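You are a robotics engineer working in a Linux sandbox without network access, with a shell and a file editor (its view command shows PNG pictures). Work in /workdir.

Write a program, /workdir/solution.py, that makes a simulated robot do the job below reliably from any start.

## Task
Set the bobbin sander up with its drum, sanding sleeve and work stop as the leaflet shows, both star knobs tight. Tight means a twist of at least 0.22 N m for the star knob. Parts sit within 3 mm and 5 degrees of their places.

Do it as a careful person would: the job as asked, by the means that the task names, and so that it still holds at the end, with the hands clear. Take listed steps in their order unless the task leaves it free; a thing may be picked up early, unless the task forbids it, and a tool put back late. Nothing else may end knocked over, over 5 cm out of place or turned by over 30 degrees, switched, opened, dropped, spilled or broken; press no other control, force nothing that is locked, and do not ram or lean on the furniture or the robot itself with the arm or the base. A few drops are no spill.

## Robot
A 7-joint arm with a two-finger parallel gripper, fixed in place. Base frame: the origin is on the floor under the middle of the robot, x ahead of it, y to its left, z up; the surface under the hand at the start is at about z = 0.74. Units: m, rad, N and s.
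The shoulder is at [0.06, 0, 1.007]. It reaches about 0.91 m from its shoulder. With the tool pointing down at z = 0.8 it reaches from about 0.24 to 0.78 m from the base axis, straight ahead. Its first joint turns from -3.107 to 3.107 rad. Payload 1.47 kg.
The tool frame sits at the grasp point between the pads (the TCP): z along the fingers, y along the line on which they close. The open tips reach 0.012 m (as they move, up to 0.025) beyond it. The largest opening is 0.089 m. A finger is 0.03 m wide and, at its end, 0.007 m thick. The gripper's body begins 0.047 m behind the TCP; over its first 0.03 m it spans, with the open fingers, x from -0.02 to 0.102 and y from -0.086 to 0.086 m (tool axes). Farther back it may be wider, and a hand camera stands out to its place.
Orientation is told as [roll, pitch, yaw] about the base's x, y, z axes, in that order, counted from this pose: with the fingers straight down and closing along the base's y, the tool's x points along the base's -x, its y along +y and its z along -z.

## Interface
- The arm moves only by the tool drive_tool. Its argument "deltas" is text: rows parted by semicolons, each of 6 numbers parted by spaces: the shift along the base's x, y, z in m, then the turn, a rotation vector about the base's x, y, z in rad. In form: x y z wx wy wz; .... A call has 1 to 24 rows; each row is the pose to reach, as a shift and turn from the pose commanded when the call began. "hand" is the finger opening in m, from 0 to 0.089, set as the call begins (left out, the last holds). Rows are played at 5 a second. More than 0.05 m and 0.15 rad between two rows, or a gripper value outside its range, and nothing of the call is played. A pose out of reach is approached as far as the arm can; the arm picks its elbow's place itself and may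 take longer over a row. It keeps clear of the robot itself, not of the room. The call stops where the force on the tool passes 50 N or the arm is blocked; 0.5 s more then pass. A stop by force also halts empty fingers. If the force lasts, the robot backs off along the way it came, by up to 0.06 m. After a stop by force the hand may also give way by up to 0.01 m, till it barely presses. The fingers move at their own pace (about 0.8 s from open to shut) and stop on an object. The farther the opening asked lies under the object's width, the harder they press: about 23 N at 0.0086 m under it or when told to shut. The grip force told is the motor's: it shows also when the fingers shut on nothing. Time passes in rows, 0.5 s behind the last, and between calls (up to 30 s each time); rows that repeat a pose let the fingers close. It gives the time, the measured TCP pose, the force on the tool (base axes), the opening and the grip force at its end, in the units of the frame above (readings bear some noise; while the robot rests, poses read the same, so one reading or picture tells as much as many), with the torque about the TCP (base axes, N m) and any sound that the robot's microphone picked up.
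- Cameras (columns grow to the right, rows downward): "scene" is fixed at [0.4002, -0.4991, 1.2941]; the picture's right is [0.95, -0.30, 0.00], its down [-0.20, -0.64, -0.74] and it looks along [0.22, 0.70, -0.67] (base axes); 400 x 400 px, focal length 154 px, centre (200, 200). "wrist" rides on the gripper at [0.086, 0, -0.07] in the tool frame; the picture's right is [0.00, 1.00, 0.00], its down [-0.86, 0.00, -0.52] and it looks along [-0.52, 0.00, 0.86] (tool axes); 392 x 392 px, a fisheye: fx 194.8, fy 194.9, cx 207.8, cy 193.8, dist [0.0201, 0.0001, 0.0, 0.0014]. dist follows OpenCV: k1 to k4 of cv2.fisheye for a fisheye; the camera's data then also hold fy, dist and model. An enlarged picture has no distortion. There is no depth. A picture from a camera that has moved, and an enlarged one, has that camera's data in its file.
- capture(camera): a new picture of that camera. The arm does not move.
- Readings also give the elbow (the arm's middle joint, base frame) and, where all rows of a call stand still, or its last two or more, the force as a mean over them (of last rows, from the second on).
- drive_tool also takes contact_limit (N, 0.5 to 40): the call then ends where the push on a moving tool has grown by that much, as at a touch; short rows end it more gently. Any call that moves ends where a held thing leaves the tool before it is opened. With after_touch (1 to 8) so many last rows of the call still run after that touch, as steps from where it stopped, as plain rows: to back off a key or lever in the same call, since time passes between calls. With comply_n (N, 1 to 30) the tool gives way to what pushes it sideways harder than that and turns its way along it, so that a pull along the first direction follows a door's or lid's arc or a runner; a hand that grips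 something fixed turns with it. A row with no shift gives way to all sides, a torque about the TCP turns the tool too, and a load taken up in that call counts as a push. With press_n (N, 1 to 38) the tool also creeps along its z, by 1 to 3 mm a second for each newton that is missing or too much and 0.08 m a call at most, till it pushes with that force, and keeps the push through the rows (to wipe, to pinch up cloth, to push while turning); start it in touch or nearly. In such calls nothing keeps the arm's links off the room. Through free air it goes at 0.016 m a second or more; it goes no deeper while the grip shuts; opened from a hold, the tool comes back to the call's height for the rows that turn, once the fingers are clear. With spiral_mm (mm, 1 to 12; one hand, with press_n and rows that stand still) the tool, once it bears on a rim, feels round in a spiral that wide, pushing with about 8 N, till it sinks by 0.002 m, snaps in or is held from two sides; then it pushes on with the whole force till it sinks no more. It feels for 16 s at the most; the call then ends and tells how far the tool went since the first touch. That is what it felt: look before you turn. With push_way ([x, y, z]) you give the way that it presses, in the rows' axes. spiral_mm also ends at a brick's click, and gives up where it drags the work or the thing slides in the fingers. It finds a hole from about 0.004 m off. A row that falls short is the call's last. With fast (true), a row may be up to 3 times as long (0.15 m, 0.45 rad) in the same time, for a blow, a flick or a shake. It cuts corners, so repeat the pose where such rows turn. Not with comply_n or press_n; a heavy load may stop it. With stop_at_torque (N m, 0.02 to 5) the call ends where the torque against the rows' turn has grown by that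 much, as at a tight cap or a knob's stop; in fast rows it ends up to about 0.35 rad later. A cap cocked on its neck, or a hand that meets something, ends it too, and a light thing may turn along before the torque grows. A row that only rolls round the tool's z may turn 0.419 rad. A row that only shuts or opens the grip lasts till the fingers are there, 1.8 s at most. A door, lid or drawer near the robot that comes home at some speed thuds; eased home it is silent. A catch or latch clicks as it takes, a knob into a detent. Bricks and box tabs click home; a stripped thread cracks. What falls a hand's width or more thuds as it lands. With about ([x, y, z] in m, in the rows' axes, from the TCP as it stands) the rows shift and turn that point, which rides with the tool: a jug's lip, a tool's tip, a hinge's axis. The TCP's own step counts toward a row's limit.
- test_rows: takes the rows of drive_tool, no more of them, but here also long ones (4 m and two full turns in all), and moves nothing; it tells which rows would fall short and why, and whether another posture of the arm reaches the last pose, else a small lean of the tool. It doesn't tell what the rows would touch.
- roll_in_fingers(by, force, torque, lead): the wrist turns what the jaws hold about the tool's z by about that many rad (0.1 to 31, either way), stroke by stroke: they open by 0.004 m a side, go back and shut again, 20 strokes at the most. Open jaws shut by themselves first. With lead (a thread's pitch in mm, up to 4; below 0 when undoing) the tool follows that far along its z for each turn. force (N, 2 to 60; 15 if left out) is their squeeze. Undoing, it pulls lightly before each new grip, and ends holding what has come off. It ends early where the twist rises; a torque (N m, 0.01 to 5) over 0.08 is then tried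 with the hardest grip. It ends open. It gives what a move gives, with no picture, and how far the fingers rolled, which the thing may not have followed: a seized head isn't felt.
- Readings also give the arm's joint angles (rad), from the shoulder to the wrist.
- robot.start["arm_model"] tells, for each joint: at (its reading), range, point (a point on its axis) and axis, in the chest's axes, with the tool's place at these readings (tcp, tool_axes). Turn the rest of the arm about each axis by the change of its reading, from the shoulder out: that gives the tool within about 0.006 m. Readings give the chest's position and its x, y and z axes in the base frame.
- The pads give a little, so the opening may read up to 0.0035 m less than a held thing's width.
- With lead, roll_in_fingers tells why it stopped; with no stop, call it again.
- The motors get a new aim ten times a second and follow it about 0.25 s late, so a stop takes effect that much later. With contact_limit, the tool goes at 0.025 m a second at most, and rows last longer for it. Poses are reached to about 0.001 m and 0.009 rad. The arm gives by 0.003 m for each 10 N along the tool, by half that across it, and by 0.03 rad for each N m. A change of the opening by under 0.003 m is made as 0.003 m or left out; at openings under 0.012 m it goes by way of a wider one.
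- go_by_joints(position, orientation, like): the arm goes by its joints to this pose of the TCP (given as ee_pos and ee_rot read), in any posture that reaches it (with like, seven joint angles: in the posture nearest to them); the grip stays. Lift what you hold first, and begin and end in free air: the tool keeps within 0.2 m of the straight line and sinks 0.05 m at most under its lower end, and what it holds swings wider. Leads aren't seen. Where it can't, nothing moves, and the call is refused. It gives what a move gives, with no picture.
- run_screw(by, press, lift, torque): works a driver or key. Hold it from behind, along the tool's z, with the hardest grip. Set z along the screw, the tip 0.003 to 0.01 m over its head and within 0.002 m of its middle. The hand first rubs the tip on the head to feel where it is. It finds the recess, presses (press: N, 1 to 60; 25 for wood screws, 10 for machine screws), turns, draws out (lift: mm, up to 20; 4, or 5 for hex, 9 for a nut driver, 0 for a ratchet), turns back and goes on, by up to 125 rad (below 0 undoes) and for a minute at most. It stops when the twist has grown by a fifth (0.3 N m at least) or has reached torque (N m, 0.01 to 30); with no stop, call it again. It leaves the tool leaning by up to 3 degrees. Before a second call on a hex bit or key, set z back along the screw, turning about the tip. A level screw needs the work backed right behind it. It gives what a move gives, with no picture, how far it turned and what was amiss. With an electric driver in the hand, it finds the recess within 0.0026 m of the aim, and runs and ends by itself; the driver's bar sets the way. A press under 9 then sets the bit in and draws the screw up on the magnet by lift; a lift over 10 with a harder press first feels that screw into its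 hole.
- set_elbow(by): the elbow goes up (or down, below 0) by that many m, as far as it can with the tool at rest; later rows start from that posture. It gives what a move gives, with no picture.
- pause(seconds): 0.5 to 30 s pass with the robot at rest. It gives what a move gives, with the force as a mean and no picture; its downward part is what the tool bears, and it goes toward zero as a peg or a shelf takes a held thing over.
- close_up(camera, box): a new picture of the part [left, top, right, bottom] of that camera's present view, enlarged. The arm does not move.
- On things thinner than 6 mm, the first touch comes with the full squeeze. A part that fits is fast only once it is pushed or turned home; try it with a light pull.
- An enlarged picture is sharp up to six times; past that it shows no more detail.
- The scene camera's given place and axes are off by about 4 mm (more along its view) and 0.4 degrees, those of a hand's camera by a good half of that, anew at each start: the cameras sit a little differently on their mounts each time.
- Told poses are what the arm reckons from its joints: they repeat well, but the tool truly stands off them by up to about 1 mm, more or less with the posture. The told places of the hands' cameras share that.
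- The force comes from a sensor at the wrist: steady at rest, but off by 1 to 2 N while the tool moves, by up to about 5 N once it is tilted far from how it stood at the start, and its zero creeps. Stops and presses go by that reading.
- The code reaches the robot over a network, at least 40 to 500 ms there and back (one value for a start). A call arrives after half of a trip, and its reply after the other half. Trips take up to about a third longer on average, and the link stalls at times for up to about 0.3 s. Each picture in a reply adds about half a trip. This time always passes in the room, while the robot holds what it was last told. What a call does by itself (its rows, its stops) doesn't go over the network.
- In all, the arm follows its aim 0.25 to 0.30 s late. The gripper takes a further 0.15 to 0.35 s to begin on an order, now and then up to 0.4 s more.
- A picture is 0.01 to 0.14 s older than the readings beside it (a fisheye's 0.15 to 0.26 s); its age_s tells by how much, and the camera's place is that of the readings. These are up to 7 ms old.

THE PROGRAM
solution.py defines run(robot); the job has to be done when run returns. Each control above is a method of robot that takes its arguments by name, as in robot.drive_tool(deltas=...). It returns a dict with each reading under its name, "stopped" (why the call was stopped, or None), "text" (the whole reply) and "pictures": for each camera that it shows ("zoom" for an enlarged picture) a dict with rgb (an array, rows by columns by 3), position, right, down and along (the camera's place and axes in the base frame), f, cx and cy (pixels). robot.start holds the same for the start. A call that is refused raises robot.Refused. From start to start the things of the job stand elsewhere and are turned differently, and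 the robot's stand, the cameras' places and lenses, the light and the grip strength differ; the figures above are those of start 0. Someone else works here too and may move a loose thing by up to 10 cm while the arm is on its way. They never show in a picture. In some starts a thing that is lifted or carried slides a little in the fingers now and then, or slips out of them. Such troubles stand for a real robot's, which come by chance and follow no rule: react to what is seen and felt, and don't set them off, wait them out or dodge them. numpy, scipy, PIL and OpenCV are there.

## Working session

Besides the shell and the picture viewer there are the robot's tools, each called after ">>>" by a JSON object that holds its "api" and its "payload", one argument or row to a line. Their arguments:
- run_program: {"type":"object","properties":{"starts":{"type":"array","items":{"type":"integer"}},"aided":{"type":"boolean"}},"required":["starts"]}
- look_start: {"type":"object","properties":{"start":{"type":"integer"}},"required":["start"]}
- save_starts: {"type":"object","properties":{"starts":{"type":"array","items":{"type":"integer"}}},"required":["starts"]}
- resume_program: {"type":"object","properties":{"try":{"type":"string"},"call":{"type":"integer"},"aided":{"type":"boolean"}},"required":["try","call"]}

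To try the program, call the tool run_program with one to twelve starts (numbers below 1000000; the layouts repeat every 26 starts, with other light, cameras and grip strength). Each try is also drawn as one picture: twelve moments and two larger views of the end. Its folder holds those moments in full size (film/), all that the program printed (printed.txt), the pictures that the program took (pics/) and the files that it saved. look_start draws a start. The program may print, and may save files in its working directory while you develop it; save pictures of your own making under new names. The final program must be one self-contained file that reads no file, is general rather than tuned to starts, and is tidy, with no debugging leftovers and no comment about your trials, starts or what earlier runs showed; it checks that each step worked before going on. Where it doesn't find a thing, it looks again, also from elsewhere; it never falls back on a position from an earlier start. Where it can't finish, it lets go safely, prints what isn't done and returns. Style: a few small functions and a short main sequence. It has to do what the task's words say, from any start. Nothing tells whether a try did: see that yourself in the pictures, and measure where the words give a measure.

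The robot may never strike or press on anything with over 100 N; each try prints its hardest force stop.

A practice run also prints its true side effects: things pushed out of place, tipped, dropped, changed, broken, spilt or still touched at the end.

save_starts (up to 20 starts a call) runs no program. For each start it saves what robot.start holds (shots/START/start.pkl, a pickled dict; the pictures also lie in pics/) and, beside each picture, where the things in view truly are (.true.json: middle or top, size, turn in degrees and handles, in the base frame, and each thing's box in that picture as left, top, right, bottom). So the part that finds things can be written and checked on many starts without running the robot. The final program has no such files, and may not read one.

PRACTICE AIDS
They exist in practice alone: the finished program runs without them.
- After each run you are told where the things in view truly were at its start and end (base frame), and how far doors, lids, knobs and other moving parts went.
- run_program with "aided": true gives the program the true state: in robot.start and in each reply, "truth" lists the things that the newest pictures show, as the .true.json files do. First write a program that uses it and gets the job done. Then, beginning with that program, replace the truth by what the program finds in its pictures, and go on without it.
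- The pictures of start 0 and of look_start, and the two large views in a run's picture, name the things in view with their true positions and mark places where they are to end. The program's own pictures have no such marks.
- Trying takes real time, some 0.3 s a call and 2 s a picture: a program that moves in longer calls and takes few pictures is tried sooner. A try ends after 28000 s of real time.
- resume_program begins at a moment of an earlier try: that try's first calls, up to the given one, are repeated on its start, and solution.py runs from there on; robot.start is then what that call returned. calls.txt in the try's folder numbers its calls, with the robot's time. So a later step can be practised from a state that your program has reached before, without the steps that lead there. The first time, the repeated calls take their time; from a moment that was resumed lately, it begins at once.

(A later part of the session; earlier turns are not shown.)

```bash
cd /workdir && cat dev/d_bench.py; cat dev/c_parts.py
```

```text
# ---------------------------------------------------------------- finding things on the bench

CELL = 0.002
MAP_CORNER = np.array([-0.2, -0.7])
MAP_SHAPE = (850, 700)
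SPOTS = grid(*(low + np.arange(0, count, 2) * CELL for low, count in zip(MAP_CORNER, MAP_SHAPE[::-1])), [TABLE_Z])
RACK_HEIGHT = 0.022
BOARD = ([oblong(0.078, 0.0875, 0.012)] + [circle(0.012) + (x, -0.0545, RACK_HEIGHT) for x in (-0.044, 0.044)]
         + [oblong(0.004, 0.042, RACK_HEIGHT) + (x, 0.042, 0) for x in (-0.024, 0.024)])
LEAFLET_SLOPE = np.array([0.186, 0.0, 0.265])
LEAFLET_HALF = np.array([0.0, 0.21, 0.0])
LOOSE = (RING, STOP, SLEEVE, DRUM, KNOB, WASHER)

Thing = namedtuple("Thing", "part pose")


def cells(points):
    """Where points lie on the maps of the bench, as pixel positions."""
    return (np.asarray(points)[..., :2] - MAP_CORNER) / CELL + 0.5


def paint(image, pixels, value):
    """Fills the convex outline of some pixel positions."""
    outline = cv2.convexHull(np.clip(pixels - 0.5, -5000, 5000).astype(np.float32))
    cv2.fillConvexPoly(image, np.round(outline).astype(np.int32), float(value))


def table_top(views, table):
    """A map of the table top: the outline of the largest stretch of its colour."""
    seen = np.max([view.sample(colour_map(view, table, "table"), SPOTS) * view.shows(SPOTS) for view in views], 0)
    seen = cv2.erode((seen > 0.5).astype(np.uint8).reshape(-1, MAP_SHAPE[0] // 2), np.ones((5, 5), np.uint8))
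    labels = cv2.connectedComponents(seen)[1].ravel()
    top = np.zeros(MAP_SHAPE, np.float32)
    paint(top, cells(SPOTS[labels == np.bincount(labels)[1:].argmax() + 1]), 1)
    return top


def leaflet_face(heights, sides):
    """Points on the leaflet, by shares of its slope and of its half width."""
    return grid(heights, sides) @ [LEAFLET_SLOPE, LEAFLET_HALF]


def find_leaflet(views, table, sander):
    """The pose of the middle of the leaflet's lower edge, which stands somewhere behind the sander."""
    heights, sides = np.linspace(0.04, 0.7, 10), np.linspace(-0.95, 0.95, 15)
    inner = np.r_[leaflet_face([0.03], sides), leaflet_face(heights, [-0.96, 0.96]), leaflet_face([0.2, 0.5], sides)]
    outer = np.r_[leaflet_face([-0.03, -0.1], sides), leaflet_face(heights, [-1.06, 1.06])]
    papers = [colour_map(view, table, "paper") for view in views]
    for view, paper in zip(views, papers):
        paint(paper, view.project(apply(sander, PLATE)), 0)
    best = np.array([0.2, 0.0, 0.0])
    for spans in ((0.1, 0.2, 0.5), (0.02, 0.04, 0.1), (0.005, 0.01, 0.02)):
        tries = best + grid(*(np.linspace(-span, span, 13) for span in spans))
        poses = np.array([sander @ frame((x, y, -PLATE_HEIGHT), yaw * UP) for x, y, yaw in tries])
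        score = sum(sign * view.sample(paper, apply_all(poses, points)).sum(1)
                    for view, paper in zip(views, papers) for sign, points in ((1, inner), (-1, outer)))
        best = tries[score.argmax()]
    return poses[score.argmax()]


def find_board(things):
    """The pose of the parts board, if the ring and the washers are seen at their places on it; else None."""
    rings, washers = ([pose[:2, 3] for part, pose in things if part is kind] for kind in (RING, WASHER))
    if len(rings) + len(washers) < 3:
        return None
    way = rings[0] - np.mean(washers, axis=0)
    if abs(np.hypot(*way) - 0.0975) > 0.008 or abs(np.hypot(*np.subtract(*washers)) - 0.088) > 0.008:
        return None
    return frame((*(rings[0] - 0.44 * way), TABLE_Z), np.arctan2(-way[0], way[1]) * UP)


def rest_turns(part, tilt):
    """The ways in which a part can be turned when it rests on a level surface at this tilt."""
    span = part.period if tilt in (0, np.pi) else 2 * np.pi if part is KNOB else np.pi
    return [Rotation.from_euler("zyz", [part.period / 2 if tilt else 0, tilt, yaw]).as_matrix()
            for yaw in np.arange(0, max(span - 0.01, 0.01), 0.1 if part is STOP else 0.2)]


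def outline_score(view, likeness, corners):
    """For each set of corners: the share of its outline that lies on an edge with the part's colour inside."""
    pixels = view.project(corners)
    outline = np.take_along_axis(pixels, (pixels @ circle(1, count=16)[:, :2].T).argmax(1)[..., None], 1)
    sides = np.roll(outline, -1, 1) - outline
    lengths = np.linalg.norm(sides, axis=-1) + 1e-9
    marks = outline[:, :, None] + sides[:, :, None] * np.array([0.17, 0.5, 0.83])[:, None]
    stride = np.maximum(1.5, 0.003 * view.focal[0] / np.linalg.norm(corners[:, 0] - view.eye, axis=1))
    normals = (sides[..., ::-1] * (1, -1) / lengths[..., None] * stride[:, None, None])[:, :, None]
    merit = lookup(likeness, marks - normals) * np.tanh(edge_strength(view.rgb, marks, normals, 1) / 0.12)
    merit *= 1 - 0.4 * lookup(likeness, marks + normals)
    return np.average(merit.mean(2), axis=1, weights=lengths)


def in_sight(view, points, slant=1.2):
    """Which points a wide view shows near and steeply enough for finding a part there."""
    rays = points - view.eye
    return view.shows(points) & (np.hypot(rays[..., 0], rays[..., 1]) < -slant * rays[..., 2])


def along_sight(view, pose, heights):
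    """The poses that lie on one line of sight with this one, at the given heights."""
    ray = pose[:3, 3] - view.eye
    return np.array([shifted(pose, ray * (height - pose[2, 3]) / ray[2]) for height in heights])


def best_rest(view, likeness, part, tilt, supports):
    """The pose of a part resting at this tilt that suits the picture best, and its score."""
    blobs = np.zeros(likeness.shape, np.uint8)
    cv2.drawContours(blobs, cv2.findContours((likeness > 0.4).astype(np.uint8), cv2.RETR_EXTERNAL,
                                             cv2.CHAIN_APPROX_SIMPLE)[0], -1, 1, -1)
    corners, turns = part.points[::max(1, len(part.points) // 50)], rest_turns(part, tilt)
    middles = supports - (part.points @ turns[0][2]).min() * UP
    middles = middles[view.sample(blobs, middles) > 0]
    middles = middles[in_sight(view, middles, 1.0 if tilt else 1.2)]
    best, found = 0.0, None
    for turn in turns:
        spots = middles[view.sample(blobs, middles[:, None] + 0.5 * corners[::3] @ turn.T).mean(1) > 0.8]
        if len(spots):
            scores = outline_score(view, likeness, spots[:, None] + corners @ turn.T)
            if scores.max() > best:
                best, found = scores.max(), frame(spots[scores.argmax()], turn)
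    return found, best


def resting_doubt(part, pose, height):
    """How unsure the pose of a resting part is: it may shift and turn on its surface."""
    return np.array([0.004, 0.004, height, 0.003, 0.003, 0.15 if part.period or abs(pose[2, 2]) < 0.95 else 1e-4])


def settle(view, part, pose):
    """Fits a resting part to a picture; a flat one may also lie on pegs or rails."""
    doubt = resting_doubt(part, pose, 0.004 if part in (WASHER, RING) else 0.0005)
    if part in (WASHER, RING) and view.dist is not None:
        pose = refine(view, part, pose, doubt)[0]
        pose = best_match(view, part, along_sight(view, pose, TABLE_Z + np.arange(0.003, 0.034, 0.002)))
    if part is KNOB:
        pose = refine(view, part, pose, doubt)[0]
        fits = [refine(view, part, pose @ frame(turn=yaw * UP), doubt) for yaw in (-0.35, 0, 0.35)]
        return max(fits, key=lambda fit: fit[1])
    return refine(view, part, pose, doubt)


def likeliest(view, likeness, part, supports):
    """The likeliest pose of a part on one of these spots, standing rather than lying, and whether it is sure."""
    best, found, sure = 0.0, None, False
    for tilt in part.tilts:
        handicap = 0.1 if tilt else 0
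        pose, score = best_rest(view, likeness, part, tilt, supports) if best < 1.75 else (None, 0)
        if score >= 0.5:
            pose, quality = settle(view, part, pose)
            L("    spot", part.name, pose[:3, 3], round(pose[2, 2], 2), round(score, 2), round(quality, 2))  #D
            if score + quality - handicap > best:
                best, found = score + quality - handicap, pose
                sure = bool(quality > 0.45 and score + quality > (1.4 if part is KNOB else 1.15))
    return found, sure


def leaning(views, part, pose):
    """The best fit to these pictures of a part that leans on something."""
    fits = []
    for turn in np.r_[[(0, 0, 0)], circle(0.25, count=8)]:
        fit = nudged(pose, np.r_[0, 0, 0, turn]), 0
        for view in views:
            fit = refine(view, part, fit[0], np.array([0.008, 0.008, 0.008, 0.15, 0.15, 0.15]))
        fits.append(fit)
    return max(fits, key=lambda fit: fit[1])


class Bench:
    """What is known about the table and all that stands on it."""

    def __init__(self, table, sander, views):
        self.table, self.sander = table, sander
        self.top = table_top(views, table)
        self.leaflet = find_leaflet(views, table, sander)
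        self.board = None
        self.loose, self.fitted, self.failed_grips = [], [], []

    def supports(self, part):
        """The spots on which a part may rest: on the plate, on the table or, if flat, on the parts board."""
        spots = SPOTS[lookup(self.top, cells(SPOTS)) > 0]
        on_plate = np.all(np.abs(apply(inverse(self.sander), spots)[:, :2]) < PLATE_HALF, axis=1)
        levels = (0, RACK_HEIGHT) if part in (WASHER, RING) else (0,)
        return np.concatenate([spots[on_plate] + PLATE_HEIGHT * UP] + [spots[~on_plate] + z * UP for z in levels])

    def spot(self, view):
        """The loose parts that a wide view shows."""
        free = np.ones(view.rgb.shape[:2], np.float32)
        paint(free, view.project(apply(self.leaflet, leaflet_face(np.linspace(0, 1, 9), np.linspace(-1, 1, 15)))), 0)
        for part, pose in self.fitted:
            paint(free, view.project(apply(pose, part.points)), 0)
        found = []
        for part in LOOSE:
            likeness, supports = colour_map(view, self.table, part.colour), self.supports(part)
            if part is STOP and self.board is not None:
                paint(likeness, view.project(apply(self.board, BOARD[0])), 0)
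            for _ in range(self.left(part)):
                pose, sure = likeliest(view, likeness * free, part, supports)
                if pose is None:
                    break
                paint(free if sure else likeness, view.project(apply(pose, part.points)), 0)
                found += [Thing(part, pose)] * sure
        return found

    def update(self, view):
        """Takes in what a wide view shows, and gives that; what it does not show is remembered."""
        seen = self.spot(view)
        board = find_board(seen)
        self.board = self.board if board is None else board
        unseen = [old for old in self.loose
                  if not any(new.part is old.part and distance(new.pose, old.pose) < 0.04 for new in seen)]
        known = seen + sorted(unseen, key=lambda thing: in_sight(view, thing.pose[:3, 3]))
        self.loose = [thing for part in LOOSE for thing in [one for one in known if one.part is part][:self.left(part)]]
        return seen

    def left(self, part):
        return part.count - sum(thing.part is part for thing in self.fitted)

    def forget(self, thing):
        self.loose = [other for other in self.loose if other.part is not thing.part
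                      or distance(other.pose, thing.pose) > 0.03]

    def others(self, thing):
        """All parts but this one."""
        return [other for other in self.loose + self.fitted if distance(other.pose, thing.pose) > 0.015]

    def clearance(self, things):
        """A map of how far each spot of the bare table lies from its edge and from all that stands on it."""
        bare = (self.relief(things) < TABLE_Z + 0.001) & (self.top > 0)
        return CELL * cv2.distanceTransform(bare.astype(np.uint8), cv2.DIST_L2, 5)

    def relief(self, things):
        """A map of heights: the table, the sander, the leaflet, the parts board and these things."""
        posts = [circle(radius) + tip for radius, tip in ((0.0065, SPINDLE_TIP), (0.004, STUD_TIP), (0.004, PIN_TIP))]
        shapes = [apply(self.sander, points) for points in [PLATE] + posts]
        shapes += [apply(self.leaflet, leaflet_face([low, low + 0.05], [-1.04, 1.04])) for low in np.arange(0, 1, 0.05)]
        shapes += [apply(self.board, points) for points in BOARD if self.board is not None]
        shapes += [apply(pose, part.points) for part, pose in things]
        heights = np.full(MAP_SHAPE, TABLE_Z, np.float32)
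        for points in sorted(shapes, key=lambda points: points[:, 2].max()):
            paint(heights, cells(points), points[:, 2].max())
        return heights
# ---------------------------------------------------------------- the parts
# A part's frame lies at its middle, with z up as it is fitted.

class Part:
    """A part's look: convex `pieces` give its outline, and `bores` are its holes, each by its two rims.
    It looks the same after a turn by `period` (0 if it is round); `tilts` are the ways it can lie."""

    def __init__(self, name, count, colour, pieces, bores, period=0, tilts=(0,)):
        self.name, self.count, self.colour, self.pieces, self.bores = name, count, colour, pieces, bores
        self.period, self.tilts = period, tilts
        self.points = np.concatenate(pieces)
        self.half = np.abs(self.points).max(0)
        bulk = np.concatenate([self.points * (x, y, 1) for x, y in product((1, 0.66, 0.33, 0), (1, 0.5))])
        self.bulk = bulk[::len(bulk) // 400 * 2 + 1]


def turned(radius, half, chamfer):
    """The edges of a chamfered cylinder."""
    return np.concatenate([circle(radius - inset, side * (half - chamfer + inset), 72)
                           for inset in (0, chamfer) for side in (-1, 1)])


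def bore(radius, half, x=0.0):
    return np.array([circle(radius, side * half) + (x, 0, 0) for side in (-1, 1)])


def star(scale, z):
    """The six-lobed outline of a knob's head."""
    points = circle(1.0, 0.0, 72)
    radius = 0.0186 + 0.0016 * np.cos(6 * np.arctan2(points[:, 1], points[:, 0]))
    return points * (scale * radius)[:, None] + z * UP


def oblong(half_x, half_y, z):
    corners = np.array([[-1, -1], [1, -1], [1, 1], [-1, 1]]) * (half_x, half_y)
    return np.c_[corners, np.full(4, z)]


WASHER = Part("washer", 2, "steel", [turned(0.0266, 0.003, 0.0004)], [bore(0.0068, 0.0026)])
RING = Part("throat ring", 1, "red", [turned(0.0458, 0.004, 0.0008)], [bore(0.029, 0.0032)])
SUNK_RING = Part("throat ring", 1, "red", [circle(0.0467, 0.004)], RING.bores)
DRUM = Part("rubber drum", 1, "black", [turned(0.024, 0.045, 0.0015)], [bore(0.007, 0.0438)], 0, (0, np.pi / 2))
SLEEVE = Part("sanding sleeve", 1, "brown", [turned(0.027, 0.0448, 0.0)], [bore(0.025, 0.0448)], 0, (0, np.pi / 2))
KNOB = Part("star knob", 2, "black",
            [np.r_[star(0.91, 0.0135), star(1, 0.011), star(1, 0.002), star(0.88, -0.001)],
             np.r_[circle(0.0105, -0.0135), circle(0.0105, -0.001)]], [], np.pi / 3,
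            (0, 1.1, np.pi / 2, np.pi))
STOP = Part("work stop", 1, "wood", [np.r_[oblong(0.07, 0.019, -0.011), oblong(0.07, 0.019, 0.011)]],
            [bore(0.0045, 0.011, side * HOLE_SPACING / 2) for side in (-1, 1)], np.pi)


# ---------------------------------------------------------------- fitting a part to a picture

def along_polygon(view, pose, corners, spacing):
    """Points about `spacing` pixels apart on a closed polygon, and its outward normals in the picture."""
    closed = np.r_[corners, corners[:1]]
    run = np.r_[0, np.cumsum(np.linalg.norm(np.diff(view.project(apply(pose, closed)), axis=0), axis=1))]
    marks = np.linspace(0, run[-1], int(np.clip(run[-1] / spacing, 8, 160)), endpoint=False)
    points, ahead = (np.stack([np.interp(at, run, axis) for axis in closed.T], 1) for at in (marks, marks + 0.2))
    way = view.project(apply(pose, ahead)) - view.project(apply(pose, points))
    return points, np.c_[way[:, 1], -way[:, 0]] / (np.linalg.norm(way, axis=1, keepdims=True) + 1e-12)


def depth_in(view, pose, shape, points):
    """How many pixels these points lie within the outline of a convex shape, both in a part's frame."""
    outline = cv2.convexHull(view.project(apply(pose, shape)).astype(np.float32))
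    return np.array([cv2.pointPolygonTest(outline, tuple(pixel), True) for pixel in view.project(apply(pose, points))])


def contour(view, part, pose):
    """The edges that a part in this pose would show: points in its frame, and normals in the picture."""
    spacing = 2 if view.dist is not None else 4
    curves = []
    for piece in part.pieces:
        order = cv2.convexHull(view.project(apply(pose, piece)).astype(np.float32), returnPoints=False)[:, 0]
        points, normals = along_polygon(view, pose, piece[order], spacing)
        free = np.all([(depth_in(view, pose, other, points) < -1) | (other is piece) for other in part.pieces], axis=0)
        curves.append((points[free], normals[free]))
    for rims in part.bores:
        near, far = rims if apply(inverse(pose), view.eye)[2] < 0 else rims[::-1]
        edges = [along_polygon(view, pose, rim, spacing) for rim in (near, far)]
        through = [depth_in(view, pose, other, points) > 0 for other, (points, _) in zip((far, near), edges)]
        if np.concatenate(through).mean() > 0.3:
            curves += [(points[free], normals[free]) for (points, normals), free in zip(edges, through)]
        elif apply(inverse(pose), view.eye)[2] / near[0, 2] > 1.5:
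            curves.append(edges[0])
    points, normals = (np.concatenate(column) for column in zip(*curves))
    keep = view.shows(apply(pose, points))
    return points[keep], normals[keep]


def edge_strength(image, pixels, normals, stride):
    """The colour change across each point, relative to the brightness there."""
    outer, inner = (lookup(image, pixels + side * stride * normals) for side in (1, -1))
    return np.linalg.norm(outer - inner, axis=-1) / (np.linalg.norm(outer + inner, axis=-1) / 2 + 60)


def nearest_edges(image, pixels, normals, reach):
    """How far along each normal the clearest nearby edge lies, in pixels, and how clear it is from 0 to 1."""
    offsets = np.arange(-reach - 0.5, reach + 0.6, 0.5)
    line = pixels[:, None] + normals[:, None] * offsets[:, None]
    slope = np.linalg.norm(lookup(image, line + normals[:, None]) - lookup(image, line - normals[:, None]), axis=-1)
    peaks = (slope[:, 1:-1] >= slope[:, :-2]) & (slope[:, 1:-1] > slope[:, 2:])
    merit = np.sqrt(slope[:, 1:-1]) * peaks * np.exp(-0.5 * (offsets[1:-1] / reach) ** 2)
    best, row = merit.argmax(1) + 1, np.arange(len(pixels))
    offset = offsets[best] + 0.5 * np.clip(summit(*(slope[row, best + k] for k in (-1, 0, 1))), -1, 1)
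    clear = ramp(edge_strength(image, pixels + normals * offset[:, None], normals, 1.5), 0.03, 0.12)
    return offset, clear * peaks.any(1)


def best_match(view, part, poses):
    """Of several nearby poses, the one whose contour lies best on the picture's edges."""
    points, normals = contour(view, part, poses[len(poses) // 2])
    if len(points) < 10:
        return poses[len(poses) // 2]
    stride = 1.2 if view.dist is not None else 2.5
    image = cv2.GaussianBlur(view.rgb, (0, 0), 0.6 * stride)
    pixels = view.project(apply_all(poses, points))
    return poses[np.tanh(edge_strength(image, pixels, normals, stride) / 0.2).mean(1).argmax()]


def refine(view, part, pose, doubt, anchor=None):
    """Fits a pose to the picture's edges. `doubt` tells how far it may be from `anchor`: three shifts and three
    turns in the room's axes. Gives the pose and the share of its contour that lies on edges."""
    anchor = pose if anchor is None else anchor
    image = cv2.GaussianBlur(view.rgb, (0, 0), 0.8)
    for reach in (3, 2, 2, 1.5) if view.dist is not None else (8, 6, 4, 3, 2):
        points, normals = contour(view, part, pose)
        if len(points) < 10:
            return pose, 0.0
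        pixels = view.project(apply(pose, points))
        offset, clear = nearest_edges(image, pixels, normals, reach)
        slopes = np.stack([np.sum((view.project(apply(nudged(pose, 1e-5 * axis), points)) - pixels) * normals, 1)
                           for axis in np.eye(6)], 1) / 1e-5
        strayed = np.r_[pose[:3, 3] - anchor[:3, 3], turn_between(anchor, pose)]
        change = np.zeros(6)
        for _ in range(4):
            weight = 0.3 * clear / (1 + ((offset - slopes @ change) / (0.3 * reach)) ** 2)
            change = np.linalg.solve(slopes.T @ (slopes * weight[:, None]) + np.diag(np.power(doubt, -2.0)),
                                     slopes.T @ (weight * offset) - strayed / np.square(doubt))
        pose = nudged(pose, change)
    return pose, float(np.mean(clear * (np.abs(offset - slopes @ change) < 0.6 * reach)))
```

```bash
cd /workdir && cat dev/build.sh dev/dbg.py dev/ex6.py dev/ex8.py dev/tools.py dev/sm dev/lg dev/pics.py; ls runs/030_start27 runs/030_start27/pics | head -40; tail -90 runs/030_start27/calls.txt | cut -c1-170
```

```text
#!/bin/bash
# build.sh [final] : joins the pieces into solution.py
cd /workdir/dev
if [ "$1" = final ]; then cat [a-y]_*.py z_main.py | grep -v '  #D$' | python3 -c "
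import re,sys
s=sys.stdin.read()
s=re.sub(r'\n+(# -{20})',r'\n\n\n\1',s); s=re.sub(r'\n{4,}','\n\n\n',s)
sys.stdout.write(s.rstrip()+'\n')" > ../solution.py
else cat [a-y]_*.py dbg.py ${1:-z_main.py} > ../solution.py; fi
python3 -m py_compile ../solution.py && wc -l ../solution.py


import pickle as _pickle
np.set_printoptions(precision=4,suppress=True,linewidth=200)
_log=open('log.txt','w')
def L(*a):
    print(*a,file=_log,flush=True)
_TN={'washer':'drum washer'}
_ST={'truth':[],'n':0}
def D(tag,part,pose,quality,expected=None,look=None):
    if look is not None: look.look()
    ts=[t for t in _ST['truth'] or [] if t['name']==_TN.get(part.name,part.name)]
    t=min(ts,key=lambda t:np.linalg.norm(t['centre']-pose[:3,3])) if ts else None
    s=f"    {tag} {part.name} @{_ST['n']} {pose[:3,3]} q={quality:.2f} tilt={np.round(np.degrees(pose[:2,2]),1)}"
    if expected is not None: s+=f" off={np.round(apply(inverse(expected),pose[:3,3])*1000,1)} rot={np.round(np.degrees(Rotation.from_matrix(expected[:3,:3].T@pose[:3,:3]).as_rotvec()),1)}"
    if t: s+=f" | true {t['centre']} tilt {t['tilt']} yaw {t['yaw']} err={np.round((pose[:3,3]-t['centre'])*1000,1)}"
    L(s)
    _pickle.dump(dict(tag=tag,part=part.name,pose=pose,quality=quality,expected=expected,true=t),open('note%03d_%s.pkl'%(_ST['n'],tag),'wb'))
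def T(arm):
    load,arm.load=arm.load,None
    arm.rest(); r=arm.robot.capture(camera='scene'); arm.look(); arm.load=load
    for t in (r.get('truth') or [])+(_ST['truth'] or []):
        if t['name'] not in('leaflet','parts board') and (t['tilt']>2 or np.linalg.norm(t['centre'][:2]-arm.position[:2])<0.1): L('    NOTE',t['name'],t['centre'],'tilt',t['tilt'])
def keep(arm,bench):
    _pickle.dump(dict(S=bench.sander,errors=arm.errors,model=arm.robot.start['arm_model'],table=bench.table,leaflet=bench.leaflet,top=bench.top.astype(bool),board=bench.board),open('data.pkl','wb'))
    L('S',bench.sander[:3,3],np.degrees(np.arctan2(bench.sander[1,0],bench.sander[0,0])),'errors',np.round(arm.errors*1000,1),'board',None if bench.board is None else bench.board[:2,3])
class Spy:
    def __init__(s,robot): s.r=robot; s.start=robot.start; s.Refused=robot.Refused; s.n=0; s.last=robot.start
    def __getattr__(s,name):
        def f(**k):
            s.n+=1; _ST['n']=s.n
            try: r=getattr(s.r,name)(**k)
            except s.Refused as e:
                L(f"  #{s.n} {name} REFUSED {e}"); raise
            if 'ee_pos' in r:
                s.last=r
                kk={a:(round(b,4) if isinstance(b,float) else b) for a,b in k.items() if a not in('deltas','like','orientation','position')}
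                if 'deltas' in k: kk['n']=k['deltas'].count(';')+1
                extra=[l for l in r['text'].split('\n') if not l.startswith(('t:','ee_','wrist_f','ft_t','grip_','joint','elbow','chest'))]
                extra=' '.join(extra).replace('the force on the tool changed by as much as was asked; the commanded pose now lies on the row\'s line, as far along as the tool got','CONTACT')
                L(f"  #{s.n} {name[:5]} {kk} t={r['t']} p={r['ee_pos']} r={r['ee_rot']} F={r['wrist_force']} T={r['ft_torque']} w={r['grip_width']} g={r['grip_force']} J={np.round(r['joint angles'],1).tolist()}",extra)
            elif r.get('pictures'):
                l=s.last
                if name=='capture': _ST['truth']=r.get('truth')
                p=dict(list(r['pictures'].values())[0]); p['rgb']=cv2.imencode('.png',p['rgb'])[1]
                _pickle.dump(dict(reading={a:b for a,b in l.items() if a!='pictures'},truth=r.get('truth'),pic=p,camera=k['camera']),open('pic%03d.pkl'%s.n,'wb'))
                L(f"  #{s.n} {name}")
            return r
        return f
def restore(robot, run_name, done):
    data=_pickle.load(open('/workdir/runs/'+run_name+'/data.pkl','rb')); B=Bench.__new__(Bench)
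    robot = Spy(robot)
    if 'arm_model' not in robot.start: robot.start=dict(robot.start,arm_model=_pickle.load(open('/workdir/shots/%d/start.pkl'%(int(run_name.split('start')[1])%26),'rb'))['arm_model'])
    arm = Arm(robot)
    B.table,B.sander,B.top,B.leaflet,B.loose=data['table'],data['S'],data['top'].astype(np.float32),data['leaflet'],[]
    B.board,B.failed_grips=data.get('board'),[]
    B.fitted=[Thing(s.part,B.sander@s.seat) for s in STEPS[:done]]
    arm.errors=data['errors'] if 'errors' in data else np.r_[np.zeros(7),data['mount'][:3,3],Rotation.from_matrix(data['mount'][:3,:3]).as_rotvec()]; keep(arm,B)
    return arm,B
def run(robot):
    exec(open('/workdir/dev/params.txt').read(),globals())
    arm,bench=restore(robot,RUN,DONE)
    for step in STEPS[DONE:DONE+COUNT]:
        L("STEP",step.name)
        fit(arm,bench,step)
def restore(robot, run_name, done):
    data=_pickle.load(open('/workdir/runs/'+run_name+'/data.pkl','rb')); B=Bench.__new__(Bench)
    robot = Spy(robot)
    if 'arm_model' not in robot.start: robot.start=dict(robot.start,arm_model=_pickle.load(open('/workdir/shots/%d/start.pkl'%(int(run_name.split('start')[1])%26),'rb'))['arm_model'])
    arm = Arm(robot)
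    B.table,B.sander,B.top,B.leaflet,B.loose=data['table'],data['S'],data['top'].astype(np.float32),data['leaflet'],[]
    B.board,B.failed_grips=data.get('board'),[]
    B.fitted=[Thing(s.part,B.sander@s.seat) for s in STEPS[:done]]
    arm.errors=data['errors'] if 'errors' in data else np.r_[np.zeros(7),data['mount'][:3,3],Rotation.from_matrix(data['mount'][:3,:3]).as_rotvec()]; keep(arm,B)
    return arm,B
def run(robot):
    exec(open('/workdir/dev/params.txt').read(),globals())
    arm,bench=restore(robot,RUN,DONE)
    step=STEPS[DONE]
    L("STEP",step.name)
    for h,lean in DROPS:
        for k in range(9):
            try:
                take(arm,bench,step)
                if step.part is KNOB and arm.hold[2,2]>-0.999 or (arm.pose@inverse(arm.hold))[2,2]<0.9:
                    raise Trouble('regrip')
                break
            except Trouble as e:
                L("TROUBLE",e); T(arm); let_go(arm,bench)
        assert arm.load
        arm.move(hand_pose((*AT,arm.position[2]),bearing(AT))); t=arm_terms(arm.pose); t[2]+=h; t[4]+=lean
        arm.move(arm_pose(*t)); arm.load=None
        w=arm.width+0.012; t[1]+=0.03
        arm.move(arm_pose(*t),step=0.005,hand=w); arm.asked=w
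        t[2]=0.9; arm.move(arm_pose(*t))
        L("DROPPED",h,lean); T(arm)
    fit(arm,bench,step)
import json, numpy as np, glob
from PIL import Image
from base0 import *
def load(f):
    f=f.replace('.png','').replace('.json','')
    p=json.load(open(f+'.json')); p['rgb']=np.array(Image.open(f+'.png').convert('RGB')); return p
def tri(cams,uvs):
    A=np.zeros((3,3));b=np.zeros(3)
    for c,uv in zip(cams,uvs):
        d=c.rays(uv); M=np.eye(3)-np.outer(d,d); A+=M; b+=M@c.pos
    P=np.linalg.solve(A,b)
    return P,[np.round(c.project(P)-uv,1) for c,uv in zip(cams,uvs)]
#!/bin/bash
# short summary of a run's log
sed 's/ J=\[[^]]*\]//; s/ mean force: \[[^]]*\]//; s/contact_limit/cl/' runs/$1/log.txt | grep -E "STEP|TROUBLE|colour|held|line_up|left|check|stopped|strokes|lowered|NOTE|sound" | grep -v "roll_.*strokes: [0-9]*$" | sed 's/ F=.* w=/ w=/; s/ | true/ |/' | cut -c1-200
#!/bin/bash
# lg run [from-pattern] [lines]
sed 's/ J=\[[^]]*\]//; s/ T=\[[^]]*\]//; s/ mean force.*\]//; s/contact_limit/cl/' runs/$1/log.txt | grep -v '^  #[0-9]* \(capture\|close_up\)' | grep -m1 -A${3:-30} -- "$2" | cut -c1-230
import sys,glob
from PIL import Image, ImageDraw
d=sys.argv[1]; cols=int(sys.argv[2]); size=int(sys.argv[3]); ns=sys.argv[4:]
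M=Image.new('RGB',(cols*size,(len(ns)+cols-1)//cols*size))
for i,n in enumerate(ns):
    dd,n=(n.split(':') if ':' in n else (d,n))
    f=glob.glob(f'/workdir/runs/{dd}/pics/{int(n):03d}_*.png')[0]
    im=Image.open(f).convert('RGB').resize((size,size),Image.LANCZOS); ImageDraw.Draw(im).text((2,2),n,fill=(255,255,0)); M.paste(im,(i%cols*size,i//cols*size))
M.save('/tmp/a.png')
runs/030_start27:
calls.txt
film
film.png
pics
printed.txt
solution.py

runs/030_start27/pics:
000_scene.json
000_scene.png
000_wrist.json
000_wrist.png
004_wrist.json
004_wrist.png
009_wrist.json
009_wrist.png
014_wrist.json
014_wrist.png
019_wrist.json
019_wrist.png
024_wrist.json
024_wrist.png
029_wrist.json
029_wrist.png
033_wrist.json
033_wrist.png
038_wrist.json
038_wrist.png
042_wrist.json
042_wrist.png
045_wrist.json
045_wrist.png
050_wrist.json
050_wrist.png
051_zoom.json
051_zoom.png
062_wrist.json
062_wrist.png
063_zoom.json
378 950.5 s drive_tool
379 951.9 s pause
380 952.3 s capture
381 953.0 s close_up
382 958.5 s drive_tool
383 961.1 s drive_tool
384 962.5 s pause
385 963.9 s pause
386 964.3 s capture
387 965.1 s close_up
388 971.1 s drive_tool
389 973.5 s drive_tool
390 974.9 s pause
391 976.3 s pause
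392 976.7 s capture
393 977.3 s close_up
394 980.3 s drive_tool
395 981.7 s pause
396 982.1 s capture
397 982.7 s close_up
398 988.4 s drive_tool
399 991.0 s drive_tool
400 992.4 s pause
401 992.8 s capture
402 993.6 s close_up
403 999.6 s drive_tool
404 1002.0 s drive_tool
405 1003.4 s pause
406 1004.8 s pause
407 1005.2 s capture
408 1005.8 s close_up
409 1008.8 s drive_tool
410 1010.2 s pause
411 1010.6 s capture
412 1011.2 s close_up
413 1017.0 s drive_tool
414 1019.6 s drive_tool
415 1021.0 s pause
416 1022.4 s pause
417 1022.8 s capture
418 1023.7 s close_up
419 1029.3 s drive_tool
420 1031.6 s drive_tool
421 1033.0 s pause
422 1034.5 s pause
423 1034.8 s capture
424 1035.5 s close_up
425 1038.4 s drive_tool
426 1039.8 s pause
427 1040.2 s capture
428 1040.8 s close_up
429 1046.5 s drive_tool
430 1049.2 s drive_tool
431 1050.6 s pause
432 1052.0 s pause
433 1052.4 s capture
434 1053.2 s close_up
435 1058.8 s drive_tool
436 1061.1 s drive_tool
437 1062.5 s pause
438 1063.9 s pause
439 1064.3 s capture
440 1064.9 s close_up
441 1067.7 s drive_tool
442 1069.1 s pause
443 1069.5 s capture
444 1070.1 s close_up
445 1075.8 s drive_tool
446 1078.5 s drive_tool
447 1079.9 s pause
448 1081.3 s pause
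449 1081.7 s capture
450 1082.7 s close_up
451 1088.6 s drive_tool
452 1091.0 s drive_tool
453 1092.4 s pause
454 1093.8 s pause
455 1094.2 s capture
456 1094.8 s close_up
457 1097.8 s drive_tool
458 1099.2 s pause
459 1099.5 s capture
460 1100.2 s close_up
461 1105.8 s drive_tool
462 1108.3 s drive_tool
463 1109.7 s pause
464 1111.1 s pause
465 1111.5 s capture
466 1112.3 s close_up
467 1115.2 s drive_tool
```

```bash
cd /workdir && sed -n 330,378p runs/030_start27/calls.txt | tr '\n' ';'; ls runs/030_start27/pics | grep png | tail -42 | tr '\n' ' '; cat dev/b_sander.py | head -60
```

```text
330 859.5 s pause;331 859.9 s capture;332 860.5 s close_up;333 863.5 s drive_tool;334 864.9 s pause;335 865.3 s capture;336 866.0 s close_up;337 871.7 s drive_tool;338 874.3 s drive_tool;339 875.7 s pause;340 877.1 s pause;341 877.5 s capture;342 878.5 s close_up;343 884.3 s drive_tool;344 886.6 s drive_tool;345 888.0 s pause;346 889.4 s pause;347 889.8 s capture;348 890.4 s close_up;349 893.4 s drive_tool;350 894.8 s pause;351 895.2 s capture;352 895.8 s close_up;353 901.6 s drive_tool;354 904.1 s drive_tool;355 905.5 s pause;356 906.9 s pause;357 907.3 s capture;358 908.3 s close_up;359 914.2 s drive_tool;360 916.6 s drive_tool;361 918.0 s pause;362 918.4 s capture;363 919.0 s close_up;364 922.0 s drive_tool;365 923.4 s pause;366 923.8 s capture;367 924.4 s close_up;368 931.0 s drive_tool;369 934.3 s drive_tool;370 935.7 s pause;371 936.1 s capture;372 937.0 s close_up;373 942.8 s drive_tool;374 945.1 s drive_tool;375 946.5 s pause;376 947.0 s capture;377 947.6 s close_up;378 950.5 s drive_tool;410_wrist.png 411_zoom.png 414_wrist.png 415_zoom.png 419_wrist.png 420_zoom.png 424_wrist.png 425_zoom.png 429_wrist.png 430_zoom.png 435_wrist.png 436_zoom.png 441_wrist.png 442_zoom.png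 445_wrist.png 446_zoom.png 450_wrist.png 451_zoom.png 457_wrist.png 458_zoom.png 461_wrist.png 462_zoom.png 467_wrist.png 468_zoom.png 473_wrist.png 474_zoom.png 477_wrist.png 478_zoom.png 483_wrist.png 484_zoom.png 490_wrist.png 491_zoom.png 494_wrist.png 495_zoom.png 500_wrist.png 501_zoom.png 506_wrist.png 507_zoom.png 510_wrist.png 511_zoom.png 516_wrist.png 517_zoom.png # ---------------------------------------------------------------- colours

def table_colour(view):
    """The usual colour of the table top in this view: the most common one within the arm's reach."""
    radius, angle = grid(np.arange(0.3, 0.75, 0.015), np.arange(-0.7, 1.4, 0.03)).T
    spots = np.c_[SHOULDER[0] + radius * np.cos(angle), radius * np.sin(angle), np.full(len(angle), TABLE_Z)]
    colours = view.sample(view.rgb, spots)
    colours = colours[colours.min(1) > 70]
    tint = np.log(colours[:, ::2] / colours[:, 1:2])
    votes = [np.sum(np.abs(tint - one).max(1) < 0.025) for one in tint[::8]]
    return np.median(colours[np.abs(tint - tint[::8][np.argmax(votes)]).max(1) < 0.035], axis=0)


def ramp(value, off, on):
    return np.clip((value - off) / (on - off), 0, 1)


def colour_map(view, table, colour):
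    """How much each pixel looks like this colour, from 0 to 1, judged against the table's colour."""
    logs = np.log(cv2.GaussianBlur(view.rgb, (0, 0), 0.6) / table + 0.03).astype(np.float32)
    light, red, blue = np.exp(logs[..., 1]), logs[..., 0] - logs[..., 1], logs[..., 2] - logs[..., 1]
    if colour == "green":
        return ramp(red, -0.18, -0.3)
    if colour == "plate":
        return ramp(blue - red, 0.1, 0.18) * ramp(light, 0.25, 0.35) * ramp(red, -0.3, -0.2)
    if colour == "red":
        return ramp(red, 0.4, 0.6) * ramp(blue, -0.14, -0.06)
    if colour == "brown":
        return ramp(red - blue, 0.14, 0.26) * ramp(light, 0.66, 0.52) * ramp(red, 0.7, 0.55)
    if colour == "wood":
        return ramp(red - blue, 0.14, 0.26) * ramp(light, 0.22, 0.36) * ramp(red, 0.36, 0.28)
    if colour == "black":
        return ramp(light - 0.8 * np.clip(blue, 0, 0.2), 0.56, 0.42) * ramp(np.abs(red + 0.03), 0.24, 0.16)
    if colour == "steel":
        return ramp(blue - red, -0.02, 0.05) * ramp(light, 0.2, 0.3) * ramp(red, -0.28, -0.18)
    if colour == "paper":
        return ramp(blue - red, 0.05, 0.11) * ramp(light, 0.7, 0.9)
    return ramp(np.abs(blue - red + 0.03), 0.14, 0.1) * ramp(light, 0.5, 0.65) * ramp(np.abs(red), 0.16, 0.1)


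# ---------------------------------------------------------------- the sander
# Its frame lies on the spindle's axis in the top of the plate, x to the back and y toward the stud.

PLATE_HEIGHT = 0.026
PLATE_HALF = np.array([0.11, 0.145])
PLATE = grid(*(np.linspace(-half, half, 9) for half in PLATE_HALF), [0.0])
SCREWS = grid([-0.098, 0.098], [-0.133, 0.133], [0.0])
HOLE_SPACING = 0.076
SPINDLE_TIP = np.array([0.0, 0.0, 0.101])
STUD_TIP = np.array([-HOLE_SPACING / 2, 0.1, 0.037])
PIN_TIP = np.array([HOLE_SPACING / 2, 0.1, 0.016])


def spot_sander(view, table):
    """The rough pose of the sander from its green well and grey plate; None if it is not in view."""
    green, plate = colour_map(view, table, "green"), colour_map(view, table, "plate")
    spots = grid(np.arange(-0.1, 0.9, 0.004), np.arange(-0.6, 0.8, 0.004), [TABLE_Z + PLATE_HEIGHT])
    well = np.r_[circle(0.02, count=8), circle(0.04, count=16)]
    score = (view.sample(green, spots[:, None] + well).mean(1)
             * view.sample(plate, spots[:, None] + circle(0.055, count=16)).mean(1))
```

```bash
cd /workdir && ls runs/030_start27/pics | grep png | sed -n 88,135p | tr '\n' ' '; sed -n 255,330p runs/030_start27/calls.txt | tr '\n' ';'
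```

```text
373_zoom.png 378_wrist.png 379_zoom.png 382_wrist.png 383_zoom.png 388_wrist.png 389_zoom.png 394_wrist.png 395_zoom.png 398_wrist.png 399_zoom.png 405_wrist.png 406_zoom.png 410_wrist.png 411_zoom.png 414_wrist.png 415_zoom.png 419_wrist.png 420_zoom.png 424_wrist.png 425_zoom.png 429_wrist.png 430_zoom.png 435_wrist.png 436_zoom.png 441_wrist.png 442_zoom.png 445_wrist.png 446_zoom.png 450_wrist.png 451_zoom.png 457_wrist.png 458_zoom.png 461_wrist.png 462_zoom.png 467_wrist.png 468_zoom.png 473_wrist.png 474_zoom.png 477_wrist.png 478_zoom.png 483_wrist.png 484_zoom.png 490_wrist.png 491_zoom.png 494_wrist.png 495_zoom.png 500_wrist.png 255 594.7 s drive_tool;256 603.9 s roll_in_fingers;257 608.8 s drive_tool;258 611.4 s drive_tool;259 620.2 s roll_in_fingers;260 625.4 s drive_tool;261 627.9 s drive_tool;262 637.0 s roll_in_fingers;263 642.0 s drive_tool;264 644.5 s drive_tool;265 653.7 s roll_in_fingers;266 658.8 s drive_tool;267 661.3 s drive_tool;268 670.1 s roll_in_fingers;269 675.1 s drive_tool;270 677.6 s drive_tool;271 686.8 s roll_in_fingers;272 691.7 s drive_tool;273 694.3 s drive_tool;274 703.7 s roll_in_fingers;275 708.7 s drive_tool;276 711.2 s drive_tool;277 720.7 s roll_in_fingers;278 725.6 s drive_tool;279 728.1 s drive_tool;280 745.3 s roll_in_fingers;281 759.0 s roll_in_fingers;282 760.2 s drive_tool;283 765.0 s drive_tool;284 766.4 s pause;285 766.8 s capture;286 767.4 s close_up;287 773.0 s drive_tool;288 774.4 s pause;289 775.8 s pause;290 776.2 s capture;291 777.1 s close_up;292 779.9 s drive_tool;293 783.0 s drive_tool;294 788.0 s drive_tool;295 791.2 s drive_tool;296 792.5 s drive_tool;297 794.3 s drive_tool;298 799.2 s drive_tool;299 801.8 s drive_tool;300 803.1 s pause;301 803.6 s capture;302 804.2 s close_up;303 807.1 s drive_tool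;304 808.5 s pause;305 809.0 s capture;306 809.6 s close_up;307 815.5 s drive_tool;308 817.6 s drive_tool;309 819.0 s pause;310 819.4 s capture;311 820.3 s close_up;312 825.8 s drive_tool;313 827.9 s drive_tool;314 829.3 s pause;315 830.7 s pause;316 831.1 s capture;317 831.7 s close_up;318 834.7 s drive_tool;319 836.1 s pause;320 836.5 s capture;321 837.1 s close_up;322 842.9 s drive_tool;323 845.4 s drive_tool;324 846.8 s pause;325 848.2 s pause;326 848.6 s capture;327 849.6 s close_up;328 855.6 s drive_tool;329 858.1 s drive_tool;330 859.5 s pause;
```

```bash
cd /workdir && dev/build.sh
```

```text
1528 ../solution.py
```

>>> {"api": "run_program", "payload": {
  "starts": [27,26,31,24],
  "aided": true
}}

```text
start 27: the program ran to its end; ended at 1241 s after 562 calls; force stops 0; side effects: none; picture: runs/031_start27/film.png
truly, at the start (base frame, m): drum washer middle [0.192, 0.592, 0.765], turned -35.0 degrees; throat ring middle [0.284, 0.647, 0.766], turned -35.0 degrees; rubber drum middle [0.709, 0.283, 0.785], turned -36.0 degrees; sanding sleeve middle [0.769, 0.203, 0.785], turned 159.0 degrees; drum washer middle [0.265, 0.542, 0.765], turned -35.0 degrees; work stop middle [0.766, 0.398, 0.751], turned -126.0 degrees; star knob middle [0.659, 0.096, 0.753], turned 6.0 degrees; star knob middle [0.634, 0.173, 0.753], turned 115.0 degrees
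truly, at the end (base frame, m): drum washer middle [0.492, 0.435, 0.849], turned -66.0 degrees; throat ring middle [0.491, 0.435, 0.762], turned 13.0 degrees; sanding sleeve middle [0.492, 0.435, 0.801], turned -176.0 degrees; work stop middle [0.795, 0.399, 0.751], turned -128.0 degrees; star knob middle [0.659, 0.096, 0.753], turned 6.0 degrees; star knob middle [0.491, 0.435, 0.865], turned 17.0 degrees; leaflet middle [0.647, 0.719, 0.873], turned -47.0 degrees
Trying again, as the throat ring slipped out of the fingers.
Trying again, as the work stop had to be drawn clear.
Trying again, as the hand cannot get at the work stop.
Trying again, as the hand cannot get at the work stop.
Trying again, as the hand cannot get at the work stop.
Trying again, as the hand cannot get at the work stop.
Trying again, as the hand cannot get at the work stop.
Trying again, as the hand cannot get at the work stop.
Trying again, as the hand cannot get at the work stop.
Trying again, as the hand cannot get at the work stop.
Trying again, as the hand cannot get at the work stop.
Trying again, as the hand cannot get at the work stop.
Trying again, as the hand cannot get at the work stop.
Stopped, as the work stop could not be fitted. Not done: work stop, stud's star knob

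start 26: the program ran to its end; ended at 1109 s after 425 calls; force stops 0; side effects: none; picture: runs/031_start26/film.png
truly, at the start (base frame, m): drum washer middle [0.473, 0.403, 0.765], turned -76.0 degrees; throat ring middle [0.578, 0.384, 0.766], turned -76.0 degrees; rubber drum middle [0.727, -0.179, 0.785], turned 9.0 degrees; sanding sleeve middle [0.584, -0.315, 0.785], turned -165.0 degrees; drum washer middle [0.495, 0.317, 0.765], turned -76.0 degrees; work stop middle [0.4, -0.166, 0.751], turned -55.0 degrees; star knob middle [0.384, -0.321, 0.753], turned -101.0 degrees; star knob middle [0.514, -0.067, 0.753], turned 74.0 degrees
truly, at the end (base frame, m): drum washer middle [0.555, 0.11, 0.849], turned -95.0 degrees; throat ring middle [0.554, 0.11, 0.762], turned -96.0 degrees; sanding sleeve middle [0.555, 0.11, 0.801], turned -115.0 degrees; work stop middle [0.555, 0.211, 0.777], turned -90.0 degrees; star knob middle [0.517, 0.21, 0.801], turned -46.0 degrees; star knob middle [0.555, 0.11, 0.865], turned -7.0 degrees; parts board middle [0.537, 0.373, 0.753], turned -76.0 degrees; leaflet middle [0.781, 0.144, 0.873], turned -94.0 degrees
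The sander is set up.

start 31: the program ran to its end; ended at 1035 s after 412 calls; force stops 0; side effects: none; picture: runs/031_start31/film.png
truly, at the start (base frame, m): drum washer middle [0.559, 0.409, 0.765], turned -104.0 degrees; throat ring middle [0.643, 0.343, 0.766], turned -104.0 degrees; rubber drum middle [0.45, -0.333, 0.785], turned 119.0 degrees; sanding sleeve middle [0.836, -0.247, 0.785], turned 67.0 degrees; drum washer middle [0.538, 0.323, 0.765], turned -104.0 degrees; work stop middle [0.567, -0.131, 0.751], turned -112.0 degrees; star knob middle [0.635, -0.33, 0.753], turned 126.0 degrees; star knob middle [0.44, -0.212, 0.753], turned -13.0 degrees
truly, at the end (base frame, m): drum washer middle [0.605, 0.06, 0.849], turned -143.0 degrees; throat ring middle [0.605, 0.06, 0.762], turned -173.0 degrees; sanding sleeve middle [0.605, 0.061, 0.801], turned 87.0 degrees; work stop middle [0.606, 0.161, 0.777], turned -90.0 degrees; star knob middle [0.567, 0.16, 0.801], turned -164.0 degrees; star knob middle [0.605, 0.06, 0.865], turned -36.0 degrees; parts board middle [0.601, 0.353, 0.753], turned -104.0 degrees; leaflet middle [0.892, 0.164, 0.873], turned -93.0 degrees
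The sander is set up.

start 24: the program ran to its end; ended at 1044 s after 422 calls; force stops 0; side effects: none; picture: runs/031_start24/film.png
truly, at the start (base frame, m): drum washer middle [0.503, 0.572, 0.765], turned -117.0 degrees; throat ring middle [0.57, 0.49, 0.766], turned -117.0 degrees; rubber drum middle [0.723, -0.108, 0.785], turned 111.0 degrees; sanding sleeve middle [0.473, -0.001, 0.785], turned 54.0 degrees; drum washer middle [0.463, 0.494, 0.765], turned -117.0 degrees; work stop middle [0.363, 0.179, 0.751], turned 15.0 degrees; star knob middle [0.602, -0.121, 0.753], turned 152.0 degrees; star knob middle [0.354, -0.011, 0.753], turned 40.0 degrees
truly, at the end (base frame, m): drum washer middle [0.555, 0.21, 0.849], turned -145.0 degrees; throat ring middle [0.555, 0.21, 0.762], turned -135.0 degrees; sanding sleeve middle [0.556, 0.21, 0.801], turned 75.0 degrees; work stop middle [0.555, 0.31, 0.777], turned -90.0 degrees; star knob middle [0.517, 0.31, 0.801], turned -145.0 degrees; star knob middle [0.555, 0.21, 0.865], turned 44.0 degrees; parts board middle [0.532, 0.509, 0.753], turned -117.0 degrees; leaflet middle [0.803, 0.198, 0.873], turned -80.0 degrees
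The sander is set up.
```

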